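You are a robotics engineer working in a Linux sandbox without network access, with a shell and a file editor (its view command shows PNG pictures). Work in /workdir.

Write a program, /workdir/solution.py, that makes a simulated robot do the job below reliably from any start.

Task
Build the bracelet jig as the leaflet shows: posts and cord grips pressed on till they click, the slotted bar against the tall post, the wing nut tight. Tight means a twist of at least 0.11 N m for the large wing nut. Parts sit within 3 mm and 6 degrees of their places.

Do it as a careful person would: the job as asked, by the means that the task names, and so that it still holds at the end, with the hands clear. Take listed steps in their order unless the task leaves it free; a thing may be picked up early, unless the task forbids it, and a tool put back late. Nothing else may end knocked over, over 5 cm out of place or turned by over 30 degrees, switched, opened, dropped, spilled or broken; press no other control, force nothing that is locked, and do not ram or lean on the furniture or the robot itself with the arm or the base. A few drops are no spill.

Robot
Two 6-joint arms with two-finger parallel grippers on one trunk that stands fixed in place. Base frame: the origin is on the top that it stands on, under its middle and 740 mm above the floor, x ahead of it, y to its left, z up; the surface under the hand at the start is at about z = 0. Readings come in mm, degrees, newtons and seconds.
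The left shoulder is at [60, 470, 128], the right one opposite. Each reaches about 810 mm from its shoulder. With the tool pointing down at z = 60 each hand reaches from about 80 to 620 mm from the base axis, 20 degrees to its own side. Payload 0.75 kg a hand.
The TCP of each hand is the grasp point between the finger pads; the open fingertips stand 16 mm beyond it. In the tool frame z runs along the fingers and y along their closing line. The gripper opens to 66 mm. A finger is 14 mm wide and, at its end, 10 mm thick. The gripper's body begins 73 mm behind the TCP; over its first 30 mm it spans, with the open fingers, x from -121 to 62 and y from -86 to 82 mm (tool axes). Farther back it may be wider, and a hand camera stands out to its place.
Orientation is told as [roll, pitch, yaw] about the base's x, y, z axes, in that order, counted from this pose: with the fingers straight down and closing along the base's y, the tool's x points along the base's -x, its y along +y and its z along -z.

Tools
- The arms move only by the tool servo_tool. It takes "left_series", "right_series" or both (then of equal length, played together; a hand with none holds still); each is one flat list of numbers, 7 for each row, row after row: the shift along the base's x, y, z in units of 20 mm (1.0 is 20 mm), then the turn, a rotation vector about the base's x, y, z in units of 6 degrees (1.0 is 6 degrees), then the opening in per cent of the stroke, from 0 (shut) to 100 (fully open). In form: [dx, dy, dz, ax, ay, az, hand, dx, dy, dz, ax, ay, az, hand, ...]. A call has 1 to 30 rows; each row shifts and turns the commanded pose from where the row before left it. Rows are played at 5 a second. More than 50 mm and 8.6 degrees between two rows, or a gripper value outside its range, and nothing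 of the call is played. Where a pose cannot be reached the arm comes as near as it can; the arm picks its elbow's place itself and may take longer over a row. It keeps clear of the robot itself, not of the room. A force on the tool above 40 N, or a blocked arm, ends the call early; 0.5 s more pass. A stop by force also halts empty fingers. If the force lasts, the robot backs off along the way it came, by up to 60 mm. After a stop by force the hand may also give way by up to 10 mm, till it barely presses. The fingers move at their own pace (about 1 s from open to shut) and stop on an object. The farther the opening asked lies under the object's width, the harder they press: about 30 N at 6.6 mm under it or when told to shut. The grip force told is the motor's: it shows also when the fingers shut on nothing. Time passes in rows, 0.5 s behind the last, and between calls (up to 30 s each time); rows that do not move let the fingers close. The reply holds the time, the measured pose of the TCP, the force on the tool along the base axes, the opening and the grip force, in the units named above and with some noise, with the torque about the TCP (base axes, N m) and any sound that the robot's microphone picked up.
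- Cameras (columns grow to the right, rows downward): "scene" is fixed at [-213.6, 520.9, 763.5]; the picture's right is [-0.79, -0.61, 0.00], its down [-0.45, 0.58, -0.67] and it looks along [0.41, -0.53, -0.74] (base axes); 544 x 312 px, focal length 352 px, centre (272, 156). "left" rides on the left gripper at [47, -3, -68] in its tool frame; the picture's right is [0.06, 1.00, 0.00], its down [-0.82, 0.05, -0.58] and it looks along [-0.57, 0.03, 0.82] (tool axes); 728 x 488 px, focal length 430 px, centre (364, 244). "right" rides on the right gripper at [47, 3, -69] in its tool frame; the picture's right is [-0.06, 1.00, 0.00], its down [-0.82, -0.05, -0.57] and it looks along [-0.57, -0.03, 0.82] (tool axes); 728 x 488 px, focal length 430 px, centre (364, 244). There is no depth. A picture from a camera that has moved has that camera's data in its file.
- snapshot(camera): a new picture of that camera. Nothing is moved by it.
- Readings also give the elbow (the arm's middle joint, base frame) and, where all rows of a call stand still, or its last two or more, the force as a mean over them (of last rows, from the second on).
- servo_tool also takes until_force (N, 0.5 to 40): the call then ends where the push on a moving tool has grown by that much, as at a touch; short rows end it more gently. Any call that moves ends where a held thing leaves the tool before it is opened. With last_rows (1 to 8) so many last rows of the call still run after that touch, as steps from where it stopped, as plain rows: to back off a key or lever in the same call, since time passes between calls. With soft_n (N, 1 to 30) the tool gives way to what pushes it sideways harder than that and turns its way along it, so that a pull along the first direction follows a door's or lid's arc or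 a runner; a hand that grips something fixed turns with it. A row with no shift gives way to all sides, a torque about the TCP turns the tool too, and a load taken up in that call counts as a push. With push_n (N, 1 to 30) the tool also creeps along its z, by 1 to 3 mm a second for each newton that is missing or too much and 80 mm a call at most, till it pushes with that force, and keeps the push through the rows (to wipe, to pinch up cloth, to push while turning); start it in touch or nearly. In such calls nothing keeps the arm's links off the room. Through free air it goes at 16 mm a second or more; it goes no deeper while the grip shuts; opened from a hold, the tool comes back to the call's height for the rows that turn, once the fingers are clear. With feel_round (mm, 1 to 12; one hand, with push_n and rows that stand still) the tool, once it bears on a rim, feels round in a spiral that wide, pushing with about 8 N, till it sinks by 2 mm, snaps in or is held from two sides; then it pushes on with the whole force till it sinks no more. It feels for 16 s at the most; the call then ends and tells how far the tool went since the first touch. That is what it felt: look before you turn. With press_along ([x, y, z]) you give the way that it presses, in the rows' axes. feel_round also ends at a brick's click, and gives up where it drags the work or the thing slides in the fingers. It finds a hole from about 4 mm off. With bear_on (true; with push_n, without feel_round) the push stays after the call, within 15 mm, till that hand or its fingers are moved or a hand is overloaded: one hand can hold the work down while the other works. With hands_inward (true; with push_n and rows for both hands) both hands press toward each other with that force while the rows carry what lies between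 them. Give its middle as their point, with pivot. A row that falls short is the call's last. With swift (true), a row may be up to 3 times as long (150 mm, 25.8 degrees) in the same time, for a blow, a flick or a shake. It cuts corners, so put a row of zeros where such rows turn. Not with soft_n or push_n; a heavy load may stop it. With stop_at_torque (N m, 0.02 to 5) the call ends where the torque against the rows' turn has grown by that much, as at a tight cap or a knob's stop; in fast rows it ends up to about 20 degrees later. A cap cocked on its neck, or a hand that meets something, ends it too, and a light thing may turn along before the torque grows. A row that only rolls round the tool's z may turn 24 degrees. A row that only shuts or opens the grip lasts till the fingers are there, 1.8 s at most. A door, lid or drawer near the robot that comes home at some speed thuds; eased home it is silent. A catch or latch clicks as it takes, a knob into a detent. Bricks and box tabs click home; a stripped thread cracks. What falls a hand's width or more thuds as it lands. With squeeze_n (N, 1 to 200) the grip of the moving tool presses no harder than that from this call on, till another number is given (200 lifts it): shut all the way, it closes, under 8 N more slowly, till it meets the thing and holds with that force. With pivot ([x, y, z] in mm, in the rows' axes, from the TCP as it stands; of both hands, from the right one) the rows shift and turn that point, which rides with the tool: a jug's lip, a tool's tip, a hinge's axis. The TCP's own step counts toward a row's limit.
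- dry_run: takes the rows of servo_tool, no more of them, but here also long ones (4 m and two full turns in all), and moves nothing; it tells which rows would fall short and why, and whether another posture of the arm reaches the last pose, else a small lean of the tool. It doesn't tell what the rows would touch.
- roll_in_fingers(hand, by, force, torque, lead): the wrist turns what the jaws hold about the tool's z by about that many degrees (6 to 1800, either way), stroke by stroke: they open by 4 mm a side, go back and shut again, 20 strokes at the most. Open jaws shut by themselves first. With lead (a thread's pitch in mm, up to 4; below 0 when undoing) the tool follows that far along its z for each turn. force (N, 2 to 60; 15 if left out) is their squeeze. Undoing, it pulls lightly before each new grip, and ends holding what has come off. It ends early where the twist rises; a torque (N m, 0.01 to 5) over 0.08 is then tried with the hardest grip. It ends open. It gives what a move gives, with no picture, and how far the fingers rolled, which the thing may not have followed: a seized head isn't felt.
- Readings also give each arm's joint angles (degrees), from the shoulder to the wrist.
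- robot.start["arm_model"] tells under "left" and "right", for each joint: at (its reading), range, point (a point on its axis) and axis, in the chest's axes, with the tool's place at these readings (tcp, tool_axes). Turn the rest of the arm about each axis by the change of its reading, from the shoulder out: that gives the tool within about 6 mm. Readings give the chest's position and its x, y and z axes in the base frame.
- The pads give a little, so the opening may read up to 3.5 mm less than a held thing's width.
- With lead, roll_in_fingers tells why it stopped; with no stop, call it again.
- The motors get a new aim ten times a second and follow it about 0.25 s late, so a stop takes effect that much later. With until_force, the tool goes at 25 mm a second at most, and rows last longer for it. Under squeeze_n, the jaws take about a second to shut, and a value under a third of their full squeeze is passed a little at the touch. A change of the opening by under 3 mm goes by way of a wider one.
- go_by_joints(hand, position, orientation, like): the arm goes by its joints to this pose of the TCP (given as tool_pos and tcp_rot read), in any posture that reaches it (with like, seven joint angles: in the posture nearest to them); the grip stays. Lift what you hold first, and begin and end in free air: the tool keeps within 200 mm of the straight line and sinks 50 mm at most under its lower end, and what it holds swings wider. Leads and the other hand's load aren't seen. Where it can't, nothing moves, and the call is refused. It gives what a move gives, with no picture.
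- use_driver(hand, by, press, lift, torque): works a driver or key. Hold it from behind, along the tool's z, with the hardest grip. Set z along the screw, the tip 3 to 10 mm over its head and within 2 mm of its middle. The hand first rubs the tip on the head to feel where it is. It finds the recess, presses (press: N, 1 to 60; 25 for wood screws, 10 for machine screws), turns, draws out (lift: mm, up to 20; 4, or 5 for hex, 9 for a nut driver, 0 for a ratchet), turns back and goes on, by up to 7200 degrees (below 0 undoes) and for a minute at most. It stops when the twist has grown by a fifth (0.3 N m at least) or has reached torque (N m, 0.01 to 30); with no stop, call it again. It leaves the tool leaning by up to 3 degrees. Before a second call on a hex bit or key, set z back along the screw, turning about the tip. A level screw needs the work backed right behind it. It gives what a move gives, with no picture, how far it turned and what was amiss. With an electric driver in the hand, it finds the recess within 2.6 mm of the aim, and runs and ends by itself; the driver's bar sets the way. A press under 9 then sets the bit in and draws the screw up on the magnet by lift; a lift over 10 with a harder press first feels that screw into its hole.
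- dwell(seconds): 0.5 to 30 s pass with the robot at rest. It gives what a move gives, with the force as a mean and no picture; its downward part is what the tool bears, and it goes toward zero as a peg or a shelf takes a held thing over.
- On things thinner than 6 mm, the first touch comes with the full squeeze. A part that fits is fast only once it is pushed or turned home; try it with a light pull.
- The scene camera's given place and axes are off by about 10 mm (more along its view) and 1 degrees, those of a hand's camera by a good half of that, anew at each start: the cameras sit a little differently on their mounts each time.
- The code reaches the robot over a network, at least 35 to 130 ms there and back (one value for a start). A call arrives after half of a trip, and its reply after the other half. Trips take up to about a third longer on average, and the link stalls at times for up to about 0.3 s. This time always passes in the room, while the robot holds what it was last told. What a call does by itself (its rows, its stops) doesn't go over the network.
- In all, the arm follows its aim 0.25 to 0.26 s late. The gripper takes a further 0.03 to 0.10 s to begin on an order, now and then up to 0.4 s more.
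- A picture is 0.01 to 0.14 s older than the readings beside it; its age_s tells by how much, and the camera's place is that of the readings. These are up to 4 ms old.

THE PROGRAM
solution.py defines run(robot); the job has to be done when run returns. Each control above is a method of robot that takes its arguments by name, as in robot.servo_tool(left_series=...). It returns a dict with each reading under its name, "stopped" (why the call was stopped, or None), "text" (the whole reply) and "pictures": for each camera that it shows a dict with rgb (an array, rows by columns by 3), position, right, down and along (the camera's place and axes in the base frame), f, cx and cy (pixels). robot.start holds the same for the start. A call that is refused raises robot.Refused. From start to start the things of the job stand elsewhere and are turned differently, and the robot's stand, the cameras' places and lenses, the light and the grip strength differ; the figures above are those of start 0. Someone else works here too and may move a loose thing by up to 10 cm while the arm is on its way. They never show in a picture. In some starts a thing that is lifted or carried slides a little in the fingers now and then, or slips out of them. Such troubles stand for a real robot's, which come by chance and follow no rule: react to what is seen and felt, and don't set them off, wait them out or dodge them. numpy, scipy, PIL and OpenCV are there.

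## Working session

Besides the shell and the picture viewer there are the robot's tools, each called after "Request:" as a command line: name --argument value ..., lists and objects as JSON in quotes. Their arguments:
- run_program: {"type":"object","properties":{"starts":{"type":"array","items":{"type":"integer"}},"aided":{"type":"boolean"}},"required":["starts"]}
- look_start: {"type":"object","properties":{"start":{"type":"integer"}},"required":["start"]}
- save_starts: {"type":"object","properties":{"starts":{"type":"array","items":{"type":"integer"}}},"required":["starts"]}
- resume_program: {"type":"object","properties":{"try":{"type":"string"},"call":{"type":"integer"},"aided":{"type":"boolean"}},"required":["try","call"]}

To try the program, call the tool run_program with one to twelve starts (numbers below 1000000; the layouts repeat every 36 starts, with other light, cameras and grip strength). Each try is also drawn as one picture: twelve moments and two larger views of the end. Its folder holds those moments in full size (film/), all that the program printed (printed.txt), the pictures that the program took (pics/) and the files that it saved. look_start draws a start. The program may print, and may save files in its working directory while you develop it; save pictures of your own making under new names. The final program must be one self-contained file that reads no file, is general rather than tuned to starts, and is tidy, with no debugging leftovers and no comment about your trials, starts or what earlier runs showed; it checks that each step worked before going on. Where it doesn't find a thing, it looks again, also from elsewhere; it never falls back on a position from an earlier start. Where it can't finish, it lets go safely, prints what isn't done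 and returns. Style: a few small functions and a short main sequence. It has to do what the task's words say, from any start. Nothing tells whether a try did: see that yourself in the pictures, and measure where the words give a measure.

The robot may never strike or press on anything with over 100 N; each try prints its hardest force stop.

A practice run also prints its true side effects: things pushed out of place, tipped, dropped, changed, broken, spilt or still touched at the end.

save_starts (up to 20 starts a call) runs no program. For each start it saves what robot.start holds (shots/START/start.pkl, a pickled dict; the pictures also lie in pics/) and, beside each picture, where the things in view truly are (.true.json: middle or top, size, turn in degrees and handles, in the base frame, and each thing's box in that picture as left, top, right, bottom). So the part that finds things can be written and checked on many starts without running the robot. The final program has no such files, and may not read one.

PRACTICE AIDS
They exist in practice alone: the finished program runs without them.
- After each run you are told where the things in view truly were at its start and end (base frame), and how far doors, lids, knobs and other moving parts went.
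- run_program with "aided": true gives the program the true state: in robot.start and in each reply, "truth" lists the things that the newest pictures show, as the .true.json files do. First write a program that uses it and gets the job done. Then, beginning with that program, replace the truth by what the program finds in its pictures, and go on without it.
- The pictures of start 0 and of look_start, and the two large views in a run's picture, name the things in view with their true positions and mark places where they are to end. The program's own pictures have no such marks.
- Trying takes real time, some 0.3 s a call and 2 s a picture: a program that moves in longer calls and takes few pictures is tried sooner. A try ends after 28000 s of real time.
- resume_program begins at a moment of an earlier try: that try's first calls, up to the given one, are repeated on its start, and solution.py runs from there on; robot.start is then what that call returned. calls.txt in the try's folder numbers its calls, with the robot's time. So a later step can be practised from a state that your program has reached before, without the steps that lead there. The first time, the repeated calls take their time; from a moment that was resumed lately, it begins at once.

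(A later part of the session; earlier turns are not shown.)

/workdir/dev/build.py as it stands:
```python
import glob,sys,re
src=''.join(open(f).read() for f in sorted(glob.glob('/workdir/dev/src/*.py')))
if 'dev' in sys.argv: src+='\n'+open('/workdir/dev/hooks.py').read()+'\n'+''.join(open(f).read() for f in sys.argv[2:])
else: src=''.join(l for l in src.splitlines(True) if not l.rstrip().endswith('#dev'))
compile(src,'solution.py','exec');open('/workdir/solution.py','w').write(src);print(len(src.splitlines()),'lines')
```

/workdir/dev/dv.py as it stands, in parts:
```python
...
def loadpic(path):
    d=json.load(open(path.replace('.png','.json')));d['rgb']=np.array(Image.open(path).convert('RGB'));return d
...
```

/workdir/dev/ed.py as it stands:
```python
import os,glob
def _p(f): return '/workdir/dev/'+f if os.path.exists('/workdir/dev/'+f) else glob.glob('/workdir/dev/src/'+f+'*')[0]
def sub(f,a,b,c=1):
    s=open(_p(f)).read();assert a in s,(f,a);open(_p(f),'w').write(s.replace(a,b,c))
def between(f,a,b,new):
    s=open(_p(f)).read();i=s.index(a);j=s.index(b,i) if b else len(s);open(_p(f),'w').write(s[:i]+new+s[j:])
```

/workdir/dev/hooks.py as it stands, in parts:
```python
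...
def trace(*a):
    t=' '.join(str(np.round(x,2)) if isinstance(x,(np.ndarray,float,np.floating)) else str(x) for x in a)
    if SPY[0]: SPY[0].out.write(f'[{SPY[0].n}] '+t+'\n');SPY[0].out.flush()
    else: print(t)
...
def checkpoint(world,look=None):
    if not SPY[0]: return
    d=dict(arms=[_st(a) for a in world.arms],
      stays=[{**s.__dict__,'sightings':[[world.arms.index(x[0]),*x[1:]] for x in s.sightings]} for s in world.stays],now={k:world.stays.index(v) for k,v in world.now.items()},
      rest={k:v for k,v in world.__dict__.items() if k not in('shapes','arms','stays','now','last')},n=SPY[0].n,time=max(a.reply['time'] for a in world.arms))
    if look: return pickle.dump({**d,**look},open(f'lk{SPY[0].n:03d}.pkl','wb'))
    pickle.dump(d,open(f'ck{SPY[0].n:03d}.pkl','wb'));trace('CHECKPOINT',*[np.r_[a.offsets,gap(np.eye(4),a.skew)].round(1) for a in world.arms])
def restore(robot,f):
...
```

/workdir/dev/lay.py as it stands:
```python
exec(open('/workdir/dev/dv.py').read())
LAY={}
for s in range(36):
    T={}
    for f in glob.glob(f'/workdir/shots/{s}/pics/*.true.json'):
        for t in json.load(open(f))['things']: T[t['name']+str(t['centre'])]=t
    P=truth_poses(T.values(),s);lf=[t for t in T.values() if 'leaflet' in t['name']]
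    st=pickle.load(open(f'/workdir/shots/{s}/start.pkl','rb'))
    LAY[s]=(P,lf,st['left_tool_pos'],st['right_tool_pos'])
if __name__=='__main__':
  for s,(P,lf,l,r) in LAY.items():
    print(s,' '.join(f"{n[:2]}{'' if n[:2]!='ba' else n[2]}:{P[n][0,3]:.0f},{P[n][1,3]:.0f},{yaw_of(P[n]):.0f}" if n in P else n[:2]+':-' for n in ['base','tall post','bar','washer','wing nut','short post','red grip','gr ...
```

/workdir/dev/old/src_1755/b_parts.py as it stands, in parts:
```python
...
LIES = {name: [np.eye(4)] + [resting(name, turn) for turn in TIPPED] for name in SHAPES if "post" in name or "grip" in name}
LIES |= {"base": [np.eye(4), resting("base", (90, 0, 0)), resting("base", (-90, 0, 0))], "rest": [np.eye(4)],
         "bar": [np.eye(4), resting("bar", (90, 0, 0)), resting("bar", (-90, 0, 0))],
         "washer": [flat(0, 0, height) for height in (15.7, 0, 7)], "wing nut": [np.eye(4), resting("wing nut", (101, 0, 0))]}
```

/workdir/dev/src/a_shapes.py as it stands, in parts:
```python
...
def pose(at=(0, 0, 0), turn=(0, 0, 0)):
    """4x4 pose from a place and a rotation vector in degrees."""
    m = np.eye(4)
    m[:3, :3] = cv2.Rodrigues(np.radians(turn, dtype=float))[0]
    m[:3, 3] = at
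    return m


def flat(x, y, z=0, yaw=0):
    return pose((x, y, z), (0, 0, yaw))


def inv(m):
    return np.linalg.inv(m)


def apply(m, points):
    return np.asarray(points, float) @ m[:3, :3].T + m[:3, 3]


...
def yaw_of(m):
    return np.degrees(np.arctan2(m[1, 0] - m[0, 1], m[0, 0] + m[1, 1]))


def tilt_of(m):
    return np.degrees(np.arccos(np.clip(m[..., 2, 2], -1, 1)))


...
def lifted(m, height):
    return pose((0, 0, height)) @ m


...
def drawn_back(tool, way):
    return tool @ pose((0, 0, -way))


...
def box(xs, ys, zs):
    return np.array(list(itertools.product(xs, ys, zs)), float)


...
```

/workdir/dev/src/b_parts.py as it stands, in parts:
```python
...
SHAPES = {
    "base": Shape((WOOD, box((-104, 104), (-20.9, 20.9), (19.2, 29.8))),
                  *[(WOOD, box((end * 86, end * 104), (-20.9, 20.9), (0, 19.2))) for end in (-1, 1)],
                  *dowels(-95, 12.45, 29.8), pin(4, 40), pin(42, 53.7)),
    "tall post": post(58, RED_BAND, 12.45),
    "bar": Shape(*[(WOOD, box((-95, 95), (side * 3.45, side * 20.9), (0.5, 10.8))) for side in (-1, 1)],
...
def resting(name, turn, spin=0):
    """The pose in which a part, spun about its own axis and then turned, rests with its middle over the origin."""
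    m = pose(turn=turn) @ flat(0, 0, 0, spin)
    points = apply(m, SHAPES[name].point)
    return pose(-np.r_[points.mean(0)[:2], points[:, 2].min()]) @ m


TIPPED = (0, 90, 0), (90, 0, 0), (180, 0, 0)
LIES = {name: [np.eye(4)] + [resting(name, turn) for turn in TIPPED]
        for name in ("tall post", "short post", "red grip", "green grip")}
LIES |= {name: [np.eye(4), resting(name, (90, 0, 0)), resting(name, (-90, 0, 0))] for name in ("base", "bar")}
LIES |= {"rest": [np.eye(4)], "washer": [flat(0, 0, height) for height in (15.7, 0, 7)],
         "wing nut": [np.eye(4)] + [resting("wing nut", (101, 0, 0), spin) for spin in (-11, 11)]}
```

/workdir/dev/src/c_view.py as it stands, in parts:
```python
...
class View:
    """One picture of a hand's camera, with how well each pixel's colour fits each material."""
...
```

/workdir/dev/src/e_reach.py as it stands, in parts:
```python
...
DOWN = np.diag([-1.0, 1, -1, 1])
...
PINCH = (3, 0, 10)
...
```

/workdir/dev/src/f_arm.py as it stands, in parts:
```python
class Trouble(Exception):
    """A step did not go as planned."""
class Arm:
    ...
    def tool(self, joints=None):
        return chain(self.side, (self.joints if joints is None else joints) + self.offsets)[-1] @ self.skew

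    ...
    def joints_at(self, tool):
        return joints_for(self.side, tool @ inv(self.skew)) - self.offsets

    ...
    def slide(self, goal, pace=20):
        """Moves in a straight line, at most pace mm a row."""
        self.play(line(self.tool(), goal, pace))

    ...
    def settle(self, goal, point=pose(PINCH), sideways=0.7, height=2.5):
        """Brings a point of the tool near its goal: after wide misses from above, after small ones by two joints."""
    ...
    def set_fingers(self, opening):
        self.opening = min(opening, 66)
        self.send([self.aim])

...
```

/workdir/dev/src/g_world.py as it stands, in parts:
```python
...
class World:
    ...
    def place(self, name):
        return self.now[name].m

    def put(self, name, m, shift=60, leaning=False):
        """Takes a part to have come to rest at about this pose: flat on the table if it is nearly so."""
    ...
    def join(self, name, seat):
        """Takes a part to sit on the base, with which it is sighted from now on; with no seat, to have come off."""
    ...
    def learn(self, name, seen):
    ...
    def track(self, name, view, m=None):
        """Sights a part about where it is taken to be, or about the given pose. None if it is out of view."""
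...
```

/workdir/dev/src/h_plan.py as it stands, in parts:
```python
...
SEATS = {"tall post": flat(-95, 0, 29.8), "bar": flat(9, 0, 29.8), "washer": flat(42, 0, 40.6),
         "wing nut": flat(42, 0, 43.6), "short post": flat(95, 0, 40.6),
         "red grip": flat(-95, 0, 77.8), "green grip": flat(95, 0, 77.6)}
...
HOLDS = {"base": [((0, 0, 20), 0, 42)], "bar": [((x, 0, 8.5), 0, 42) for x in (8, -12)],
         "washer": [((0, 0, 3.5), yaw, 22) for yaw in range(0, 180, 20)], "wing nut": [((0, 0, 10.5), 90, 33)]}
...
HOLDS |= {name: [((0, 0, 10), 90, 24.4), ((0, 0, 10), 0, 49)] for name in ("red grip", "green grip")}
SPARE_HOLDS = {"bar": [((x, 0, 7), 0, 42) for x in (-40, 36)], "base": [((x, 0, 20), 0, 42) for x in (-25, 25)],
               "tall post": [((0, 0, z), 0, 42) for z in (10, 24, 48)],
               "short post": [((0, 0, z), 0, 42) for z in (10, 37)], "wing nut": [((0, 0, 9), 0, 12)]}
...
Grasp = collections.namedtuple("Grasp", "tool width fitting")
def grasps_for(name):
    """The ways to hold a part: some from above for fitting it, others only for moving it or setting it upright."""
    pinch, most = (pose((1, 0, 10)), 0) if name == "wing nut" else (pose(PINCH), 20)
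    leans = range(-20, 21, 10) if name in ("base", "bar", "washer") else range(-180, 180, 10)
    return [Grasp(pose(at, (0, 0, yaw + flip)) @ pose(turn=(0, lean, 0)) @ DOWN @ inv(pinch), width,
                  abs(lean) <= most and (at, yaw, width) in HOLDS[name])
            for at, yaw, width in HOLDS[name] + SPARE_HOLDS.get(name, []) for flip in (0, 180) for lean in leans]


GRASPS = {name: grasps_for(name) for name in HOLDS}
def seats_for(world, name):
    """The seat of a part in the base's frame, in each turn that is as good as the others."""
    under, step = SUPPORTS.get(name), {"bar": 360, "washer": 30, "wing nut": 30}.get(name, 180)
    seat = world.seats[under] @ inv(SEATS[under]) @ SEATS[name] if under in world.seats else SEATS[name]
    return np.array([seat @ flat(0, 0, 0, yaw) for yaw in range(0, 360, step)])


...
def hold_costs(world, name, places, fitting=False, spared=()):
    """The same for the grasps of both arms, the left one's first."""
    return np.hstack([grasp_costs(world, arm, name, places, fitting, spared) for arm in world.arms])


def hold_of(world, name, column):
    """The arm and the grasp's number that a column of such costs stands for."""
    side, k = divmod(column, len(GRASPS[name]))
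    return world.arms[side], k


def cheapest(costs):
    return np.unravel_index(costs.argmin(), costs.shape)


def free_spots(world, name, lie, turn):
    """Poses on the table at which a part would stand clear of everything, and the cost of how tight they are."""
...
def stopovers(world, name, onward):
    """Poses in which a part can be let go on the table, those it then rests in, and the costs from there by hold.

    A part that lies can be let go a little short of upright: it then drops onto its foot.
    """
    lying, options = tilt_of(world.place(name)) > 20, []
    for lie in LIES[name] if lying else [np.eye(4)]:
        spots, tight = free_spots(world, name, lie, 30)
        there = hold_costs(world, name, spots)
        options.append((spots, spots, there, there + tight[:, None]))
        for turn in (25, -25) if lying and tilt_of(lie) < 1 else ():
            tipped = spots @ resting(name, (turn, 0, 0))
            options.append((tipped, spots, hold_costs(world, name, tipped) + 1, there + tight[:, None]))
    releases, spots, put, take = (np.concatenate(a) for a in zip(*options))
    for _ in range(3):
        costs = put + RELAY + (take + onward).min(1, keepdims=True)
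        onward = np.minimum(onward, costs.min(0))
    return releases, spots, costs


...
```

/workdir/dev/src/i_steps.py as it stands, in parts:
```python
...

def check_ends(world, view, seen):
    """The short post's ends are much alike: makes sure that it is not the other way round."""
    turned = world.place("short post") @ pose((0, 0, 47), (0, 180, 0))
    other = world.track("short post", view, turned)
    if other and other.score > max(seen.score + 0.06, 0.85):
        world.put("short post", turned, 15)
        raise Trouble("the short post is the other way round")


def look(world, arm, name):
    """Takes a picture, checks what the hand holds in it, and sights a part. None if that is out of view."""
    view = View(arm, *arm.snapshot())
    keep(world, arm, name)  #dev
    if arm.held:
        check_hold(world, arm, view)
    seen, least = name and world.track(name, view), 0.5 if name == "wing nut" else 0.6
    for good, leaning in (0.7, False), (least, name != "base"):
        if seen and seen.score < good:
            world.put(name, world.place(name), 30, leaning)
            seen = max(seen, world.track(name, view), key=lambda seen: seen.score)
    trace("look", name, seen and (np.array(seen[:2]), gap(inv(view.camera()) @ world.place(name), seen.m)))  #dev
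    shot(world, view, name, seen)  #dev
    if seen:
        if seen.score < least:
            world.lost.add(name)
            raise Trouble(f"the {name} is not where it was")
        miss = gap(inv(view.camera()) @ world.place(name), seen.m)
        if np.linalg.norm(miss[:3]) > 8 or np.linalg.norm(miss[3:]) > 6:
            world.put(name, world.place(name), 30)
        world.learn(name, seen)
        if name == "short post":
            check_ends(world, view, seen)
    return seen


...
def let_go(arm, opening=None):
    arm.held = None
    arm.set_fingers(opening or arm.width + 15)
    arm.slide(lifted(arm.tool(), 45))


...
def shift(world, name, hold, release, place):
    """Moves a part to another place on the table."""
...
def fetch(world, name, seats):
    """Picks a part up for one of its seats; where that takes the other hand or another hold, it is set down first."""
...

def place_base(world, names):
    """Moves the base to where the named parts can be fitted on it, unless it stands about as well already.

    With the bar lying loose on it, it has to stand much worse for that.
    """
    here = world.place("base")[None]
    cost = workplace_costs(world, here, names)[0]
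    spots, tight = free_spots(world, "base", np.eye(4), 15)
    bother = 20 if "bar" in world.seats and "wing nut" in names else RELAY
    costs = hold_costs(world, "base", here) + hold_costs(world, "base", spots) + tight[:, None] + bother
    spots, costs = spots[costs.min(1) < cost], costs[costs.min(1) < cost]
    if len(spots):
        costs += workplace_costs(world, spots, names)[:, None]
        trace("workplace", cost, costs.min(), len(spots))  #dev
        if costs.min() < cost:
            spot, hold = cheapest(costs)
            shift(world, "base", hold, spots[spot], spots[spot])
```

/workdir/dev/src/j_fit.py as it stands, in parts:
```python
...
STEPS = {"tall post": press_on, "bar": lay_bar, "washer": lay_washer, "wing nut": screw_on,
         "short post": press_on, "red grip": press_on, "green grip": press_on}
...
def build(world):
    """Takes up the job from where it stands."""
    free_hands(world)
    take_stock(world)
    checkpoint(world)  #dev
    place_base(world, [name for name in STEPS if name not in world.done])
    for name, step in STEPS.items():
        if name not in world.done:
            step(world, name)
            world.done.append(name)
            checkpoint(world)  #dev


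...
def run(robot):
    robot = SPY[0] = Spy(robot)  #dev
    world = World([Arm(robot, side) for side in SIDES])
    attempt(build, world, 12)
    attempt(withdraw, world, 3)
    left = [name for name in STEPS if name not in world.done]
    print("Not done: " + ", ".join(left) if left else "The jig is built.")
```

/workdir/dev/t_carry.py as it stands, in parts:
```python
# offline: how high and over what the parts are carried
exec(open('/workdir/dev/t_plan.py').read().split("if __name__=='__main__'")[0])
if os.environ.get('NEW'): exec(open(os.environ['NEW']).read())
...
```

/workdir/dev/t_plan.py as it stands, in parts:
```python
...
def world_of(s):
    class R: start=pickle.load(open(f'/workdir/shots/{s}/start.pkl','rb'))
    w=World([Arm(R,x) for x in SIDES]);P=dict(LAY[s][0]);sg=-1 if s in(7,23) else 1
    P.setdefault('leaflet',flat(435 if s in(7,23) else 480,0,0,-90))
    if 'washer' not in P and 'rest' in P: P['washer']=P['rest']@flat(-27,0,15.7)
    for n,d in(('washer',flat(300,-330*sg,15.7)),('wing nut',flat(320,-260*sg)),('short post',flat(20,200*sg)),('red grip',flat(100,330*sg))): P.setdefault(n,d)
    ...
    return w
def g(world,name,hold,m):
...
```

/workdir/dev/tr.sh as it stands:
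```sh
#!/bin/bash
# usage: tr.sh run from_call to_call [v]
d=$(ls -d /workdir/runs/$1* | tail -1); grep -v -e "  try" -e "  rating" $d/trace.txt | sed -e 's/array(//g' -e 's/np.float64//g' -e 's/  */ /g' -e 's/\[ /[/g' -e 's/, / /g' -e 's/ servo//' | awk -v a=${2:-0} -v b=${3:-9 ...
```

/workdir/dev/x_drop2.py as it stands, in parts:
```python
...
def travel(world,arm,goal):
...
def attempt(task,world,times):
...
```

```bash
cd /workdir/dev; cp -r src old/src_0100; sed -n 95,175p src/a_shapes.py; cat t_lk.py x_res.py res.sh dv.py t_find.py
```

```text
def carried(m):
    """Maps a small nudge in the frame m to the same motion told in m's parent frame."""
    r = m[:3, :3]
    return np.block([[r, np.radians(np.cross(m[:3, 3], r.T).T)], [0 * r, r]])


def spread(*sigmas):
    return np.diag(np.square(np.array(sigmas, float)))


def unit(v):
    return v / (np.linalg.norm(v, axis=-1, keepdims=True) + 1e-12)


# Models of the parts

def box(xs, ys, zs):
    return np.array(list(itertools.product(xs, ys, zs)), float)


def rod(x, y, *rings):
    """A round solid about an upright axis, from (radius, height) rings."""
    a = np.radians(np.arange(0, 360, 18))
    return np.vstack([np.c_[x + r * np.cos(a), y + r * np.sin(a), z + 0 * a] for r, z in rings])


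def planes_of(points):
    return np.unique(ConvexHull(points).equations.round(5), axis=0)


class Shape:
    """A union of convex solids, each (material, corner points), with points sampled along its edges."""

    def __init__(self, *solids, step=2.0, hulls=None):
        self.solids = solids
        corners = np.vstack([points for _, points in solids])
        self.hulls = hulls or [planes_of(box(*np.c_[corners.min(0), corners.max(0)]))]
        self.planes, rows = [], []
        for material, points in solids:
            hull = ConvexHull(points)
            self.planes.append(planes_of(points))
            for i, k in np.argwhere(hull.neighbors > np.arange(len(hull.neighbors))[:, None]):
                n1, n2 = hull.equations[[i, hull.neighbors[i, k]], :3]
                a, b = points[np.delete(hull.simplices[i], k)]
                if n1 @ n2 < 0.9995:
                    count = max(1, round(np.linalg.norm(b - a) / step))
                    rows += [[*(a + (b - a) * (j + 0.5) / count), *(b - a) / count, *n1, *n2, material]
                             for j in range(count)]
        rows = np.array(rows)
        p, n1, n2 = rows[:, :3], rows[:, 6:9], rows[:, 9:12]
        side1, side2, both = (self.holds(p + 0.05 * n) for n in (n1 - n2, n2 - n1, n1 + n2))
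        rows = rows[~(side1 & side2) & (both | ~(side1 | side2))]
        self.point, self.along, self.n1, self.n2 = np.split(rows[:, :12], 4, axis=1)
        self.material = rows[:, 12].astype(int)

    def holds(self, points):
        return np.any([(points @ q[:, :3].T + q[:, 3]).max(1) < 0 for q in self.planes], axis=0)


def cast(bodies, rays):
    """Depth, material and normal of what each ray from the camera meets first; bodies are (shape, pose in camera)."""
    depth, material, normal = np.full(len(rays), np.inf), np.full(len(rays), TABLE), np.zeros((len(rays), 3))
    for shape, m in bodies:
        origin, local = inv(m)[:3, 3], rays @ m[:3, :3]
        for (kind, _), q in zip(shape.solids, shape.planes):
            slope = local @ q[:, :3].T + 1e-12
            t = -(q[:, :3] @ origin + q[:, 3]) / slope
            entry = np.where(slope < 0, t, -np.inf)
            near = entry.max(1)
            hit = (near < np.where(slope > 0, t, np.inf).min(1)) & (near > 0) & (near < depth)
            depth[hit], material[hit] = near[hit], kind
            normal[hit] = q[entry[hit].argmax(1), :3] @ m[:3, :3].T
    return depth, material, normal
# replay looks offline: t_lk.py RUN:call ...
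import sys
exec(open('/workdir/dev/dv.py').read())
ims=[]
for arg in sys.argv[1:]:
  r,ns=arg.split(':');d=sorted(glob.glob(f'/workdir/runs/{r}*'))[-1];files=sorted(glob.glob(d+'/pics/*.png'))[3:]
  for n in map(int,ns.split(',')):
    L=pickle.load(open(f'{d}/lk{n:03d}.pkl','rb'));w=restore(None,f'{d}/lk{n:03d}.pkl');a=w.arms[L['side']=='right'];p=loadpic(files[L['pic']-1])
    a.snapshot=lambda:(a.joints,p);got=[];shot=lambda w,v,n,s:got.append((v,s));t=time.time()
    try: look(w,a,L['name'])
    except Trouble as e: print('TROUBLE',e)
    v,s=got[0];m=w.place(L['name']);print(arg[:14],n,round(time.time()-t,1),m[:3,3],m[2,:3])
    if s: ims.append(cv2.resize(overlay(v,[(w.shapes[L['name']],s.m)],3),(260,200)))
sheet(ims,W=1320)

def run(robot):
    robot = SPY[0] = Spy(robot)
    world = restore(robot,'/workdir/runs/055_start173/ck129.pkl');_ts=take_stock
    def once(w): globals()['take_stock']=_ts
    if not world.__dict__.pop('troubled',0):
        globals()['take_stock']=once
        _fh=free_hands
        def once2(w): globals()['free_hands']=_fh
        globals()['free_hands']=once2
    attempt(build, world, 10)
    attempt(withdraw, world, 3)
    print("Not done:",[name for name in STEPS if name not in world.done])
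#!/bin/bash
# res.sh RUN call extra-files...: dev build that resumes from a checkpoint
f=$(ls -d /workdir/runs/$1* | tail -1)/ck$(printf %03d $2).pkl; ls $f || exit
cat > x_res.py <<EOT

def run(robot):
    robot = SPY[0] = Spy(robot)
    world = restore(robot,'$f');_ts=take_stock
    def once(w): globals()['take_stock']=_ts
    if not world.__dict__.pop('troubled',0):
        globals()['take_stock']=once
        _fh=free_hands
        def once2(w): globals()['free_hands']=_fh
        globals()['free_hands']=once2
    attempt(build, world, 10)
    attempt(withdraw, world, 3)
    print("Not done:",[name for name in STEPS if name not in world.done])
EOT
shift; shift; python3 build.py dev x_few.py x_res.py "$@"
import pickle,json,glob,os,sys,time
os.environ['OMP_NUM_THREADS']='1';os.environ['OPENBLAS_NUM_THREADS']='1'
for f in sorted(glob.glob('/workdir/dev/src/*.py'))+['/workdir/dev/hooks.py']: exec(compile(open(f).read(),f,'exec'))
cv2.setNumThreads(1)
from PIL import Image
def loadpic(path):
    d=json.load(open(path.replace('.png','.json')));d['rgb']=np.array(Image.open(path).convert('RGB'));return d
def sheet(ims,out='/workdir/dev/m.png',W=1600):
    x=y=h=0;pos=[]
    for i in ims:
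        if x+i.shape[1]>W and x: x=0;y+=h;h=0
        pos.append((x,y));x+=i.shape[1]+2;h=max(h,i.shape[0]+2)
    im=Image.new('RGB',(W,y+h))
    for i,p in zip(ims,pos): im.paste(Image.fromarray(np.ascontiguousarray(i)),p)
    im.save(out)
NAMES={'ruled jig base':'base','slotted jig bar':'bar','nylon washer':'washer','tall jig post':'tall post','large wing nut':'wing nut','short jig post':'short post','hardware rest':'rest','jig leaflet':'leaflet'}
def truth_poses(things,start=0):
    out={}
    for t in things:
        n=NAMES.get(t['name'])
        if t['name']=='cord grip': n='red grip' if (t['centre'][1]>0)!=(start%36 in(7,23)) else 'green grip'
        if n: out[n]=flat(t['centre'][0],t['centre'][1],t['foot_top_z'][0],t['yaw'])
    return out
exec(open('/workdir/dev/sv.py').read())
def setup(f):
    st,D,W=load_survey(f)
    class R: start=pickle.load(open(f'/workdir/shots/{st%36}/start.pkl','rb'))
    arms=[Arm(R,s) for s in SIDES];views=[]
    for a in arms:
        E=[d for d in D if d[0]==a.side]
        a.table_colour=np.median([bluest(d[2]) for d in E],0)
        a.hand_eye=inv(told_pose(E[0][2]))@chain(a.side,E[0][1])[-1];a.width=66;V=[]
        for _,j,p,t in E: a.joints=j;V.append(View(a,j,p))
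        any(a.find_fingers(v) for v in V);views+=V
    return st,W,World(arms),views
if __name__=='__main__':
  sel=[f for f in SV if len(sys.argv)<2 or f.split('start')[1].split('/')[0] in sys.argv[1:]]
  if len(sel)>1: trace=lambda *a:None
  for f in sel:
    st,W,w,views=setup(f);t0=time.time();out=[]
    R={}
    for n in['bar','base','rest','red grip','green grip','leaflet','tall post','short post','washer','wing nut']:
        if n=='leaflet': w.find_leaflet(views);R[n]=0
        else: w.find(n,views);R[n]=w.rated
    g=w.place('base')@inv(W['base'])
    for n in list(SHAPES)[:-1]:
        if n in w.now and n in W:
            d=gap(g@W[n],w.place(n));d[2]*=(n!='wing nut');y=d[5] if n in('base','bar') else 0 if n=='washer' else (d[5]+90)%180-90
            out.append(f"{n[:3]}:{np.linalg.norm(d[:3]):.0f}/{y:.0f}/{R[n]*100:.0f}")
        else: out.append(n[:3]+f':--{R[n]*100:.0f}')
    print(st,' '.join(out),f'{time.time()-t0:.0f}s',flush=True)
```

```bash
cd /workdir/dev; python3 - <<'E'
from ed import *
sub('b_','''LIES |= {name: [np.eye(4), resting(name, (90, 0, 0)), resting(name, (-90, 0, 0))] for name in ("base", "bar")}
LIES |= {"rest": [np.eye(4)], "washer": [flat(0, 0, height) for height in (15.7, 0, 7)],
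''','''LIES |= {"base": [np.eye(4), resting("base", (90, 0, 0)), resting("base", (-90, 0, 0))],
         "bar": [np.eye(4), resting("bar", (0, 176.2, 0), 180) @ np.eye(4)],
         "rest": [np.eye(4)], "washer": [flat(0, 0, height) for height in (15.7, 0, 7)],
''')
sub('b_','resting("bar", (0, 176.2, 0), 180) @ np.eye(4)','resting("bar", (0, 183.8, 0))')
sub('b_','''TIPPED = (0, 90, 0)''','''def tipped(name, turn):
    """The pose of a part that is tipped up over one of its lower edges."""
    m, points = pose(turn=turn), SHAPES[name].point
    heights = apply(m, points)[:, 2]
    edge = points[heights < heights.min() + 0.1].mean(0)
    return pose(edge * [1, 1, 0]) @ m @ pose(-edge)


TIPPED = (0, 90, 0)''')
sub('b_','TIPPED = (0, 90, 0), (90, 0, 0), (180, 0, 0)\nLIES = {name: [np.eye(4)] + [resting(name, turn) for turn in TIPPED]','LIES = {name: [np.eye(4)] + [resting(name, turn) for turn in ((0, 90, 0), (90, 0, 0), (180, 0, 0))]')
between('h_','SPARE_HOLDS =','HUB =','''SPARE_HOLDS = {"base": [((x, 0, 20), 0, 42) for x in (-25, 25)], "wing nut": [((0, 0, 9), 0, 12)],
               "bar": [((x, 0, 7), 0, 42) for x in (-40, 36)] + [((86, y, 18.5), 90, 8.2) for y in (-9, 9)],
               "tall post": [((0, 0, z), 0, 42) for z in (10, 24, 48)],
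               "short post": [((0, 0, z), 0, 42) for z in (10, 37)]}
RIGHTING_HOLDS = {"bar": [((x, 0, 4), 0, 42, lean) for x, lean in ((-65, -130), (-12, 180), (20, 180), (65, 130))],
                  "base": [((x, 12 * y, 8), 90, 18, lean * y) for x, y, lean in box((-95, 95), (-1, 1), (70, 80))]}
''')
between('h_','    return [Grasp(pose(at','\n\nGRASPS','''    holds = [(*hold, lean) for hold in HOLDS[name] + SPARE_HOLDS.get(name, []) for lean in leans]
    return [Grasp(flat(*at, yaw) @ pose(turn=(0, lean, 0)) @ flat(0, 0, 0, flip) @ DOWN @ inv(pinch), width,
                  abs(lean) <= most and (at, yaw, width) in HOLDS[name])
            for at, yaw, width, lean in holds + RIGHTING_HOLDS.get(name, []) for flip in (0, 180)]
''')
sub('h_','''        for turn in (25, -25) if lying and tilt_of(lie) < 1 else ():
            tipped = spots @ resting(name, (turn, 0, 0))
            options.append((tipped, spots, hold_costs(world, name, tipped) + 1, there + tight[:, None]))
''','''        for way in (1, -1) if lying and tilt_of(lie) < 1 else ():
            releases = spots @ tipped(name, (0, 75 * way, 0) if name == "bar" else (25 * way, 0, 0))
            options.append((releases, spots, hold_costs(world, name, releases) + 1, there + tight[:, None]))
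''')
sub('h_','A part that lies can be let go a little short of upright: it then drops onto its foot.','A part that has fallen over can be let go while it is still tipped: it then rights itself.')
between('i_','def check_ends','def look(','''def check_side(world, name, seen):
    """The bar and the short post look much the same upside down: makes sure which way up one is."""
    turned = world.place(name) @ pose((0, 0, {"bar": 11.3, "short post": 47}[name]), (180, 0, 0))
    other = world.track(name, seen.view, turned)
    trace("side", name, seen.score, other and other.score)  #dev
    if other and other.score > max(seen.score + 0.06, 0.85):
        world.put(name, turned, 15)
        raise Trouble(f"the {name} is the other way up")


''')
sub('i_','''        if name == "short post":
            check_ends(world, view, seen)''','''        if name in ("bar", "short post"):
            check_side(world, name, seen)''')
sub('i_','''    arm.set_fingers(opening or arm.width + 15)
    arm.slide(lifted(arm.tool(), 45))''','''    arm.set_fingers(opening or arm.width + 15)
    arm.slide((lifted if tilt_of(arm.tool()) > 140 else drawn_back)(arm.tool(), 45))''')
sub('i_','''def place_base(world, names):''','''def right_base(world):
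    """Sets the base on its feet if it has fallen over."""
    for _ in range(4):
        if tilt_of(world.place("base")) < 20:
            return
        onward = np.array([0 if grasp.fitting else np.inf for grasp in GRASPS["base"] * 2])
        releases, spots, costs = stopovers(world, "base", onward)
        costs += hold_costs(world, "base", world.place("base")[None])
        if np.isinf(costs.min()):
            break
        spot, hold = cheapest(costs)
        shift(world, "base", hold, releases[spot], spots[spot])
    raise Trouble("no way to set the base on its feet")


def place_base(world, names):''')
sub('j_','''    place_base(world, [name''','''    right_base(world)
    place_base(world, [name''')
sub('j_','attempt(build, world, 12)','attempt(build, world, 16)')
E
python3 - <<'E'
exec(open('/workdir/dev/dv.py').read())
for L in LIES['bar']:
    p=apply(L,SHAPES['bar'].point);print(p[p[:,0]>60][:,2].min(),p[p[:,0]<-60][:,2].min(),p[:,2].max())
print({k:len(v) for k,v in GRASPS.items()})
E
python3 t_lk.py 068_start224:463,465 066_start207:83,85 067_start213:84,86 2>&1 | grep -v -e held | cut -c1-160; ls ../runs/067_start213/lk* | head -30 | xargs -n1 basename | tr '\n' ' '
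```

```text
0.5 0.5 22.8
0.14613700991096934 0.0 23.01553320931915
{'base': 46, 'bar': 68, 'washer': 90, 'wing nut': 144, 'tall post': 360, 'short post': 288, 'red grip': 144, 'green grip': 144}
look bar (array([0.88, 0.71]), array([-0.03,  0.03,  0.66, -0.7 ,  0.4 ,  0.3 ]))
side bar 0.88 0.97
TROUBLE the bar is the other way up
068_start224:4 463 1.4 [154.96  -2.66  17.22] [ 0.07  0.   -1.  ]
look bar (array([0.82, 0.73]), array([-0.04, -0.27,  0.07,  0.31, -0.05,  0.  ]))
side bar 0.82 0.92
TROUBLE the bar is the other way up
068_start224:4 465 1.3 [154.99  -2.77  17.22] [ 0.07  0.   -1.  ]
look bar (array([0.97, 0.68]), array([-0.18,  0.49,  1.99, -0.51, -0.5 , -0.03]))
side bar 0.97 0.97
066_start207:8 83 0.3 [239.4  131.22   0.03] [ 0. -0.  1.]
look bar (array([0.97, 0.71]), array([-0.16, -0.22,  0.05, -0.42, -0.29,  0.14]))
side bar 0.97 0.97
066_start207:8 85 0.3 [239.36 131.25   0.02] [ 0. -0.  1.]
look bar (array([0.96, 0.69]), array([ 0.31, -0.21,  0.25,  0.31,  0.09, -0.02]))
side bar 0.96 0.95
067_start213:8 84 0.4 [223.48  99.93  -0.01] [-0.  0.  1.]
Traceback (most recent call last):
  File "/workdir/dev/t_lk.py", line 8, in <module>
    L=pickle.load(open(f'{d}/lk{n:03d}.pkl','rb'));w=restore(None,f'{d}/lk{n:03d}.pkl');a=w.arms[L['side']=='right'];p=loadpic(files[L['pic']-1])
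                  ~~~~^^^^^^^^^^^^^^^^^^^^^^^^^^^
FileNotFoundError: [Errno 2] No such file or directory: '/workdir/runs/067_start213/lk086.pkl'
lk032.pkl lk036.pkl lk043.pkl lk045.pkl lk052.pkl lk054.pkl lk056.pkl lk063.pkl lk065.pkl lk070.pkl lk077.pkl lk082.pkl lk084.pkl lk090.pkl lk124.pkl lk157.pkl lk159.pkl lk170.pkl lk173.pkl lk182.pkl lk184.pkl lk193.pkl lk194.pkl lk196.pkl lk198.pkl lk202.pkl lk204.pkl lk209.pkl lk212.pkl lk216.pkl 
```

```bash
cd /workdir/dev; cat > t_side.py <<'E'
exec(open('/workdir/dev/dv.py').read())
trace=lambda *a:None
out=[]
for d in sorted(glob.glob('/workdir/runs/06[1-8]*')):
    files=sorted(glob.glob(d+'/pics/*.png'))[3:]
    if not os.path.exists(d+'/trace.txt'): continue
    for n in re.findall(r'\[(\d+)\] look bar',open(d+'/trace.txt').read()):
        f=f'{d}/lk{int(n):03d}.pkl';L=pickle.load(open(f,'rb'));w=restore(None,f);a=w.arms[L['side']=='right']
        if L['pic']>len(files): continue
        v=View(a,a.joints,loadpic(files[L['pic']-1]));s=w.track('bar',v)
        if not s or s.score<.6: continue
        w.learn('bar',s);m=w.place('bar');o=w.track('bar',v,m@pose((0,0,11.3),(180,0,0)))
        t=[x['tilt'] for x in L['truth'] or [] if 'bar' in x['name']]
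        out.append((round(o.score-s.score,3),round(s.score,2),round(float(tilt_of(m)),1),t,d[-12:],n))
out.sort();print(len(out),np.percentile([o[0] for o in out],[0,5,50,90]));[print(o) for o in out[-14:]]
E
python3 t_side.py
```

```text
173 [-0.02 -0.02 -0.01  0.  ]
(0.002, 0.95, 0.1, [0], '068_start226', '246')
(0.002, 0.97, 0.1, [0], '064_start189', '76')
(0.002, 0.97, 0.1, [0], '068_start216', '670')
(0.002, 0.97, 0.1, [0], '068_start222', '181')
(0.003, 0.95, 12.7, [13], '068_start220', '368')
(0.005, 0.78, 0.2, [3], '068_start216', '518')
(0.006, 0.93, 13.9, [166], '068_start224', '372')
(0.011, 0.83, 0.1, [3], '068_start216', '516')
(0.012, 0.94, 0.0, [0], '066_start200', '86')
(0.089, 0.88, 3.6, [176], '068_start224', '463')
(0.093, 0.82, 3.6, [176], '068_start224', '465')
(0.1, 0.87, 3.6, [176], '063_start155', '223')
(0.114, 0.86, 3.7, [176], '063_start155', '225')
(0.117, 0.84, 13.8, [166], '068_start224', '370')
```

```bash
cd /workdir/dev; cat > t_right.py <<'E'
exec(open('/workdir/dev/t_plan.py').read().split("if __name__=='__main__'")[0])
def shift(world,name,hold,release,place):
    arm,k=hold_of(world,name,hold);G=GRASPS[name][k];m=world.place(name)
    s=f'MV {name[:3]} {g(world,name,hold,m)} lean{180-tilt_of(m@G.tool):.0f}>{180-tilt_of(release@G.tool):.0f}({place[0,3]:.0f},{place[1,3]:.0f},{yaw_of(place):.0f},t{tilt_of(place):.0f})'
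    arm.joints=arm.joints_at(lifted(m@G.tool,25));arm.held=name;arm.grip=inv(G.tool);arm.width=G.width;arm.opening=0;world.now.pop(name)
    arm.play=lambda tools:out.append(f'z{max(t[2,3] for t in tools):.0f}')
    out.append(s)
    try: travel(world,arm,lifted(release@inv(arm.grip),25))
    except Trouble as e: out.append('NOWAY')
    arm.held=None;world.put(name,place)
def pick(world,name,hold): out.append(g(world,name,hold,world.place(name)))
for s in map(int,sys.argv[2:]):
    w=world_of(s);out=[];t0=time.time()
    try:
        if sys.argv[1]=='bar':
            place_base(w,list(STEPS));out=[];w.now.pop('tall post');w.join('tall post',SEATS['tall post'])
            w.put('bar',w.place('bar')@LIES['bar'][1]);fetch(w,'bar',seats_for(w,'bar'))
        elif sys.argv[1]=='near':
            place_base(w,list(STEPS));out=[];w.now.pop('tall post');w.join('tall post',SEATS['tall post'])
            w.put('bar',w.place('base')@flat(14,48 if (w.place('base')@[0,1,0,0])[0]>0 else -48));fetch(w,'bar',seats_for(w,'bar'))
        else:
            w.put('base',w.place('base')@LIES['base'][1+s//2%2]);right_base(w)
    except Trouble as e: out.append(str(e))
    print(s,*out,f'{time.time()-t0:.0f}s',flush=True)
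E
(python3 t_right.py bar 0 2 4 6 8 10 12 14 > o1.txt 2>&1 & python3 t_right.py base 0 2 4 6 8 10 12 14 > o2.txt 2>&1;  python3 t_right.py near 0 2 4 6 8 10 >> o2.txt 2>&1; wait); cat o1.txt o2.txt
```

```text
0 MV bar l42/180!-6 lean4>4(174,162,-120,t176) z68 MV bar l42/130 lean46>55(135,150,30,t0) z184 l42/0 7s
2 MV bar l42/180 lean4>4(174,168,120,t176) z50 MV bar r42/130 lean46>55(260,60,-60,t0) z184 l42/0 7s
4 MV bar r42/130 lean46>55(235,30,180,t0) z196 r42/0 4s
6 MV bar l42/130 lean46>55(185,150,30,t0) z184 l42/0 6s
8 MV bar r42/180 lean4>4(128,-79,30,t176) z120 MV bar r42/130 lean46>55(135,-60,-150,t0) z184 l42/0 5s
10 MV bar l42/180 lean4>4(192,139,-150,t176) z48 MV bar l42/130 lean46>55(185,180,60,t0) z184 l42/0 6s
12 MV bar l42/130 lean54>55(260,180,-90,t0) z201 l42/0 4s
14 MV bar l42/180 lean4>4(199,162,-120,t176) z70 MV bar l42/130 lean46>55(135,180,150,t0) z197 l42/10 6s
0 MV bas l18/70 lean20>45(210,180,90,t0) z73 1s
2 MV bas r18/70 lean20>45(110,-90,90,t0) z246 1s
4 MV bas r18/70 lean20>45(160,-120,-90,t0) z69 1s
6 MV bas r18/70 lean20>45(110,-90,30,t0) z144 1s
8 MV bas l18/70 lean20>45(110,90,-90,t0) z112 1s
10 MV bas l18/70 lean20>45(310,150,-90,t0) z88 1s
12 MV bas l18/70 lean20>45(135,150,-90,t0) z145 1s
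14 MV bas l18/70 lean20>45(135,-30,90,t0) z192 1s
0 MV bar r8/10 lean10>10(160,120,-120,t0) z134 l42/0 5s
2 MV bar r8/0 lean0>0(260,60,-60,t0) z75 l42/0 5s
4 MV bar r8/10 lean10>10(235,90,-120,t0) z93 r42/10 4s
6 MV bar r8/0 lean0>0(160,150,-90,t0) z136 l42/0 4s
8 MV bar l8/10 lean10>10(210,0,90,t0) z95 l42/0 3s
10 MV bar l8/0 lean0>0(210,120,0,t0) z115 l42/0 5s
```

```bash
cd /workdir/dev; cat > x_set.py <<'E'

def _force(world,name,rel,grasps,up):
    keep_=GRASPS[name];GRASPS[name]=grasps
    try:
        spots,tight=free_spots(world,name,np.eye(4),30)
        c=hold_costs(world,name,world.place(name)[None])+hold_costs(world,name,lifted(spots@rel,up))+3*tight[:,None]
        if np.isinf(c.min()): print('cannot set up',name,end='; ');return
        i,hold=cheapest(c);arm=pick(world,name,hold)
        travel(world,arm,lifted(spots[i]@rel@inv(arm.grip),25));arm.slide(lifted(spots[i]@rel@inv(arm.grip),up))
        arm.held=None;arm.set_fingers(arm.width+20);arm.slide(drawn_back(arm.tool(),50))
    finally: GRASPS[name]=keep_
    world.did.add(name);raise Trouble('test: upset '+name)
_rb,_lb,_co=right_base,lay_bar,carry_over
def right_base(world):
    if 'base' not in world.__dict__.setdefault('did',set()):
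        _force(world,'base',flat(0,21)@tipped('base',(57,0,0)),[g for g in GRASPS['base'] if g.fitting],14)
        world.did.add('base')
    _rb(world)
def lay_bar2(world,name):
    if 'bar' not in world.did:
        G=[Grasp(flat(65,0,8.5)@pose(turn=(0,50,0))@flat(0,0,0,f)@DOWN@inv(pose(PINCH)),42,False) for f in(0,180)]
        _force(world,'bar',flat(190,0)@tipped('bar',(0,-105,0)),G,2)
        world.did.add('bar')
    _lb(world,name)
def carry_over(world,arm,seat,height):
    _co(world,arm,seat,height)
    if arm.held=='bar' and 'near' not in world.did:
        world.did.add('near');look(world,arm,'base');y=(inv(world.place('base'))@arm.tool()@arm.grip)[1,3]
        arm.settle(world.place('base')@flat(14,np.sign(y)*47,45)@inv(arm.grip));arm.set_fingers(56);arm.set_fingers(0);raise Trouble('test: bar beside base')
STEPS['bar']=lay_bar2
class Enough(BaseException): pass
def _stop(world,name): raise Enough
STEPS['washer']=_stop
def attempt(task,world,times):
    bad=0
    for _ in range(14):
        try: return task(world)
        except Enough: print('bar laid');return
        except Exception as trouble:
            trace("TROUBLE", trouble if isinstance(trouble, Trouble) else __import__("traceback").format_exc());print(str(trouble)[:44],end='; ')
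            world.troubled=1;checkpoint(world);del world.troubled
            bad+=('test' not in str(trouble))*(1+5*('not found' in str(trouble) or 'no way' in str(trouble)))
            if bad>5: return
E
python3 build.py dev x_set.py
```

```text
1836 lines
```

Request:
run_program --starts '[220,222,228,230]' --aided true

```text
start 220: the program ran to its end; ended at 759 s after 284 calls; force stops 0; side effects: none; picture: runs/069_start220/film.png
truly, at the start (base frame, mm): ruled jig base middle [171.0, -144.0, 27.0], turned 89.0 degrees; slotted jig bar middle [233.0, 119.0, 12.0], turned 99.0 degrees; nylon washer middle [255.0, -197.0, 18.0], turned -108.0 degrees; tall jig post middle [65.0, -156.0, 29.0], turned 138.0 degrees; large wing nut middle [309.0, -37.0, 8.0], turned 3.0 degrees; short jig post middle [87.0, 41.0, 23.0], turned -152.0 degrees; cord grip middle [145.0, 173.0, 12.0], turned 56.0 degrees; cord grip middle [97.0, -310.0, 12.0], turned 62.0 degrees; jig leaflet middle [491.0, -45.0, 133.0], turned -93.0 degrees; hardware rest middle [247.0, -223.0, 8.0], turned -108.0 degrees
truly, at the end (base frame, mm): ruled jig base middle [237.0, 124.0, 27.0], turned -135.0 degrees; slotted jig bar middle [230.0, 118.0, 42.0], turned -135.0 degrees; tall jig post middle [303.0, 191.0, 59.0], turned -135.0 degrees; large wing nut middle [309.0, -37.0, 8.0], turned 3.0 degrees; short jig post middle [87.0, 41.0, 23.0], turned -152.0 degrees; cord grip middle [145.0, 173.0, 12.0], turned 56.0 degrees; hardware rest middle [247.0, -223.0, 8.0], turned -108.0 degrees; sealed paste pot middle [550.0, 500.0, 42.0], turned -90.0 degrees; masking tape roll middle [570.0, 400.0, 12.0], turned -90.0 degrees
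test: upset base; cannot set up bar; test: bar beside base; bar laid
Not done: washer, wing nut, short post, red grip, green grip

start 222: the program ran to its end; ended at 715 s after 261 calls; force stops 0; side effects: none; picture: runs/069_start222/film.png
truly, at the start (base frame, mm): ruled jig base middle [90.0, -50.0, 27.0], turned -90.0 degrees; slotted jig bar middle [222.0, 144.0, 12.0], turned -100.0 degrees; nylon washer middle [253.0, -179.0, 18.0], turned -100.0 degrees; tall jig post middle [9.0, -224.0, 29.0], turned -16.0 degrees; large wing nut middle [141.0, -128.0, 8.0], turned -82.0 degrees; short jig post middle [23.0, 123.0, 23.0], turned -154.0 degrees; cord grip middle [54.0, 250.0, 12.0], turned -87.0 degrees; cord grip middle [157.0, -189.0, 12.0], turned 64.0 degrees; jig leaflet middle [445.0, -82.0, 133.0], turned -91.0 degrees; hardware rest middle [248.0, -206.0, 8.0], turned -100.0 degrees
truly, at the end (base frame, mm): ruled jig base middle [179.0, -65.0, 27.0], turned -15.0 degrees; slotted jig bar middle [188.0, -67.0, 42.0], turned -15.0 degrees; nylon washer middle [253.0, -179.0, 18.0], turned -100.0 degrees; tall jig post middle [87.0, -40.0, 59.0], turned 165.0 degrees; short jig post middle [23.0, 123.0, 23.0], turned -154.0 degrees; cord grip middle [54.0, 250.0, 12.0], turned -87.0 degrees; cord grip middle [157.0, -189.0, 12.0], turned 64.0 degrees; hardware rest middle [248.0, -206.0, 8.0], turned -100.0 degrees
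test: upset base; cannot set up bar; test: bar beside base; bar laid
Not done: washer, wing nut, short post, red grip, green grip

start 228: the program ran to its end; ended at 1155 s after 391 calls; force stops 0; side effects: none; picture: runs/069_start228/film.png
truly, at the start (base frame, mm): ruled jig base middle [90.0, 50.0, 27.0], turned -90.0 degrees; slotted jig bar middle [227.0, 126.0, 12.0], turned 76.0 degrees; tall jig post middle [145.0, -72.0, 29.0], turned -18.0 degrees; large wing nut middle [372.0, -111.0, 8.0], turned 106.0 degrees; short jig post middle [34.0, 107.0, 23.0], turned 154.0 degrees; cord grip middle [116.0, 333.0, 12.0], turned -163.0 degrees; cord grip middle [144.0, -240.0, 12.0], turned 122.0 degrees; jig leaflet middle [445.0, 146.0, 133.0], turned -100.0 degrees; hardware rest middle [230.0, -124.0, 8.0], turned -78.0 degrees; masking tape roll middle [570.0, 450.0, 12.0], turned -90.0 degrees; sealed paste pot middle [550.0, 550.0, 42.0], turned -90.0 degrees
truly, at the end (base frame, mm): ruled jig base middle [175.0, -22.0, 27.0], turned 16.0 degrees; slotted jig bar middle [184.0, -20.0, 42.0], turned 16.0 degrees; nylon washer middle [225.0, -98.0, 18.0], turned -78.0 degrees; tall jig post middle [84.0, -49.0, 59.0], turned 16.0 degrees; short jig post middle [34.0, 107.0, 23.0], turned 154.0 degrees; cord grip middle [116.0, 333.0, 12.0], turned -163.0 degrees; cord grip middle [144.0, -240.0, 12.0], turned 122.0 degrees; sealed paste pot middle [550.0, 550.0, 42.0], turned -90.0 degrees; masking tape roll middle [570.0, 450.0, 12.0], turned -90.0 degrees; jig leaflet middle [445.0, 146.0, 133.0], turned -100.0 degrees; hardware rest middle [230.0, -124.0, 8.0], turned -78.0 degrees
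test: upset base; test: upset bar; the bar is the other way up; test: bar beside base; bar laid
Not done: washer, wing nut, short post, red grip, green grip

start 230: the program ran to its end; ended at 722 s after 260 calls; force stops 0; side effects: none; picture: runs/069_start230/film.png
truly, at the start (base frame, mm): ruled jig base middle [123.0, 109.0, 27.0], turned -83.0 degrees; slotted jig bar middle [287.0, 137.0, 12.0], turned -41.0 degrees; nylon washer middle [230.0, -103.0, 18.0], turned -90.0 degrees; tall jig post middle [308.0, -64.0, 29.0], turned -69.0 degrees; large wing nut middle [240.0, 10.0, 8.0], turned 178.0 degrees; short jig post middle [34.0, 115.0, 23.0], turned -38.0 degrees; cord grip middle [135.0, 294.0, 12.0], turned -124.0 degrees; cord grip middle [169.0, -251.0, 12.0], turned 58.0 degrees; sealed paste pot middle [550.0, 550.0, 42.0], turned -90.0 degrees; masking tape roll middle [570.0, 450.0, 12.0], turned -90.0 degrees; hardware rest middle [230.0, -130.0, 8.0], turned -90.0 degrees
truly, at the end (base frame, mm): ruled jig base middle [281.0, 157.0, 27.0], turned -89.0 degrees; slotted jig bar middle [282.0, 148.0, 42.0], turned -89.0 degrees; nylon washer middle [230.0, -103.0, 18.0], turned -90.0 degrees; tall jig post middle [280.0, 252.0, 59.0], turned 91.0 degrees; large wing nut middle [240.0, 10.0, 8.0], turned 178.0 degrees; short jig post middle [34.0, 115.0, 23.0], turned -38.0 degrees; cord grip middle [135.0, 294.0, 12.0], turned -124.0 degrees; cord grip middle [169.0, -251.0, 12.0], turned 58.0 degrees; masking tape roll middle [570.0, 450.0, 12.0], turned -90.0 degrees; hardware rest middle [230.0, -130.0, 8.0], turned -90.0 degrees
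test: upset base; cannot set up bar; test: bar beside base; bar laid
Not done: washer, wing nut, short post, red grip, green grip
```

```bash
cd /workdir/dev; for r in 069_start220 069_start222 069_start228 069_start230; do echo $r; W=150 ./tr.sh $r 29 999 | grep -e TROUBLE -e "option ba" -e "found ba" -e "shift ba" -e "truth.*t[1-9][0-9]" -e "grip " -e stopped | grep -v "tall post"| awk '{printf "%s | ",$0} END{print ""}' | sed -e 's/ruledjigba/B/g' -e 's/slottedjig/S/g' -e 's/truth//g'; done
```

```text
069_start220
[36] grip 41.3 [0.84 -0.16 0.71 -0.03 0.5 0.16] | [42] TROUBLE test: upset base | [74] found base [148.61 -119.87 0. 90.05 0. ] 0.96 | [74] shift base 70 [185. -90. 0.] -15.0 0.0 | [74] option base right 24 42 180.0 180.0 | [84] grip 41.3 [0.88 0.38 -0.1 0.18 0.03 0.14] | [105] grip 17.6 [-0.52 -0.34 1. -0.1 0.05 -0.06] | [130] option bar left 13 42 170.0 169.98 | [140] grip 40.9 [1.32 -0.7 0.47 -0.01 0.44 -0.06] | [149] TROUBLE test: bar beside base | [209] found bar [210.85 -49.7 0. -14.83 0. ] 0.94 | [209] shift base 12 [235. 120. 0.] -135.0 0.0 | [209] option base left 12 42 170.0 170.0 | [221] grip 41.2 [-0.69 -0.26 -0.25 0.18 -0.11 -0.29] | [235] option bar left 15 42 180.0 180.0 | [243] grip 40.7 [0.17 0.56 -0.49 0.14 0.01 -0.01] | 
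069_start222
[37] grip 41.1 [-1.01 -0.94 -0.48 0.18 0.18 0.16] | [43] TROUBLE test: upset base | [75] found base [306.8 -0.67 0. -91.4 0. ] 0.95 | [75] shift base 70 [160. 0. 0.] -30.0 0.0 | [75] option base right 24 42 180.0 180.0 | [88] grip 41.0 [-1.7 -0.59 1.29 0.22 -0.46 -0.03] | [108] grip 17.1 [-0.27 0.3 1.16 0.17 -0.26 0.18] | [128] option bar left 4 42 180.0 179.99 | [137] grip 40.8 [0.71 -0.48 -0.94 0.16 -0.02 0.15] | [144] TROUBLE test: bar beside base | [206] found bar [197.66 30.84 0. -29.19 0. ] 0.94 | [206] shift base 51 [185. -60. 0.] -15.0 0.0 | [206] option base right 5 42 180.0 179.99 | [212] grip 41.2 [0.58 0.42 0.57 -0.37 -0.03 0.03] | [223] option bar right 15 42 180.0 180.0 | [231] grip 41.0 [-0.48 0.12 1.06 0.04 -0.16 0.09] | 
069_start228
[40] grip 40.9 [-0.93 0.86 0.26 -0.14 0.06 -0.68] | [46] TROUBLE test: upset base | [77] found base [157.52 148.97 0. -97.6 0. ] 0.96 | [87] grip 17.5 [0.43 -0.07 1.15 0.15 0.16 -0.19] | [111] option bar left 1 42 130.0 130.01 | [118] grip 40.8 [0.34 1.7 0.7 0.02 0.1 0.19] | [125] TROUBLE test: upset bar | [184] found bar [261.85 145.54 4.73 90.06 4.09] 0.94 | [184] option bar left 4 42 180.0 175.91 | [190]  S:[253,153,6]y91t176z[-12,24] | [190] TROUBLE the bar is the other way up | [220] shift bar 66 [260. 120. 0.] 90.0 0.0 | [220] option bar left 66 42 50.0 133.81 | [226]  S:[253,153,6]y91t176z[-12,24] | [228]  S:[253,153,6]y91t176z[-12,24] | [232] grip 41.0 [-0.27 -0.89 0.44 0.14 0.33 -0.15] | [234]  S:[253,153,32]y91t176z[15,50] | [237]  S:[255,45,118]y89t75z[23,213] | [244] option bar left 14 42 180.0 179.97 | [250] grip 40.9 [0.18 0.13 1.1 -0.39 -0.34 0.11] | [258] TROUBLE test: bar beside base | [319] found bar [201.03 124.99 0. -96.61 0. ] 0.97 | [319] shift base 14 [185. -30. 0.] 15.0 0.0 | [319] option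 base left 14 42 180.0 179.98 | [335] grip 41.1 [0.03 -0.56 -0.99 0.36 0.43 0.48] | [346] option bar left 5 42 180.0 180.0 | [353] grip 40.7 [-0.57 0.48 1.1 0.05 0.05 -0.12] | 
069_start230
[39] grip 40.9 [-0.92 0.41 0.56 -0.01 -0.03 -0.31] | [46] TROUBLE test: upset base | [77] found base [125.81 61.21 0. 87.7 0. ] 0.94 | [91] grip 17.2 [2.76 -1.01 -0.23 0.32 0.33 0.2 ] | [114] option bar left 15 42 180.0 179.99 | [127] grip 41.0 [1.11 -0.32 -1.54 0.13 0.03 -0.02] | [137] TROUBLE test: bar beside base | [198] found bar [174.83 73.62 0. 88.26 0. ] 0.97 | [198] shift base 15 [285. 150. 0.] -90.0 0.0 | [198] option base left 15 42 180.0 179.99 | [209] grip 40.9 [-1.45 0.76 1. -0.14 -0.33 -0.36] | [223] option bar left 5 42 180.0 180.0 | [230] grip 40.9 [-0.38 0.07 1.21 0.04 0.16 -0.02] | 
```

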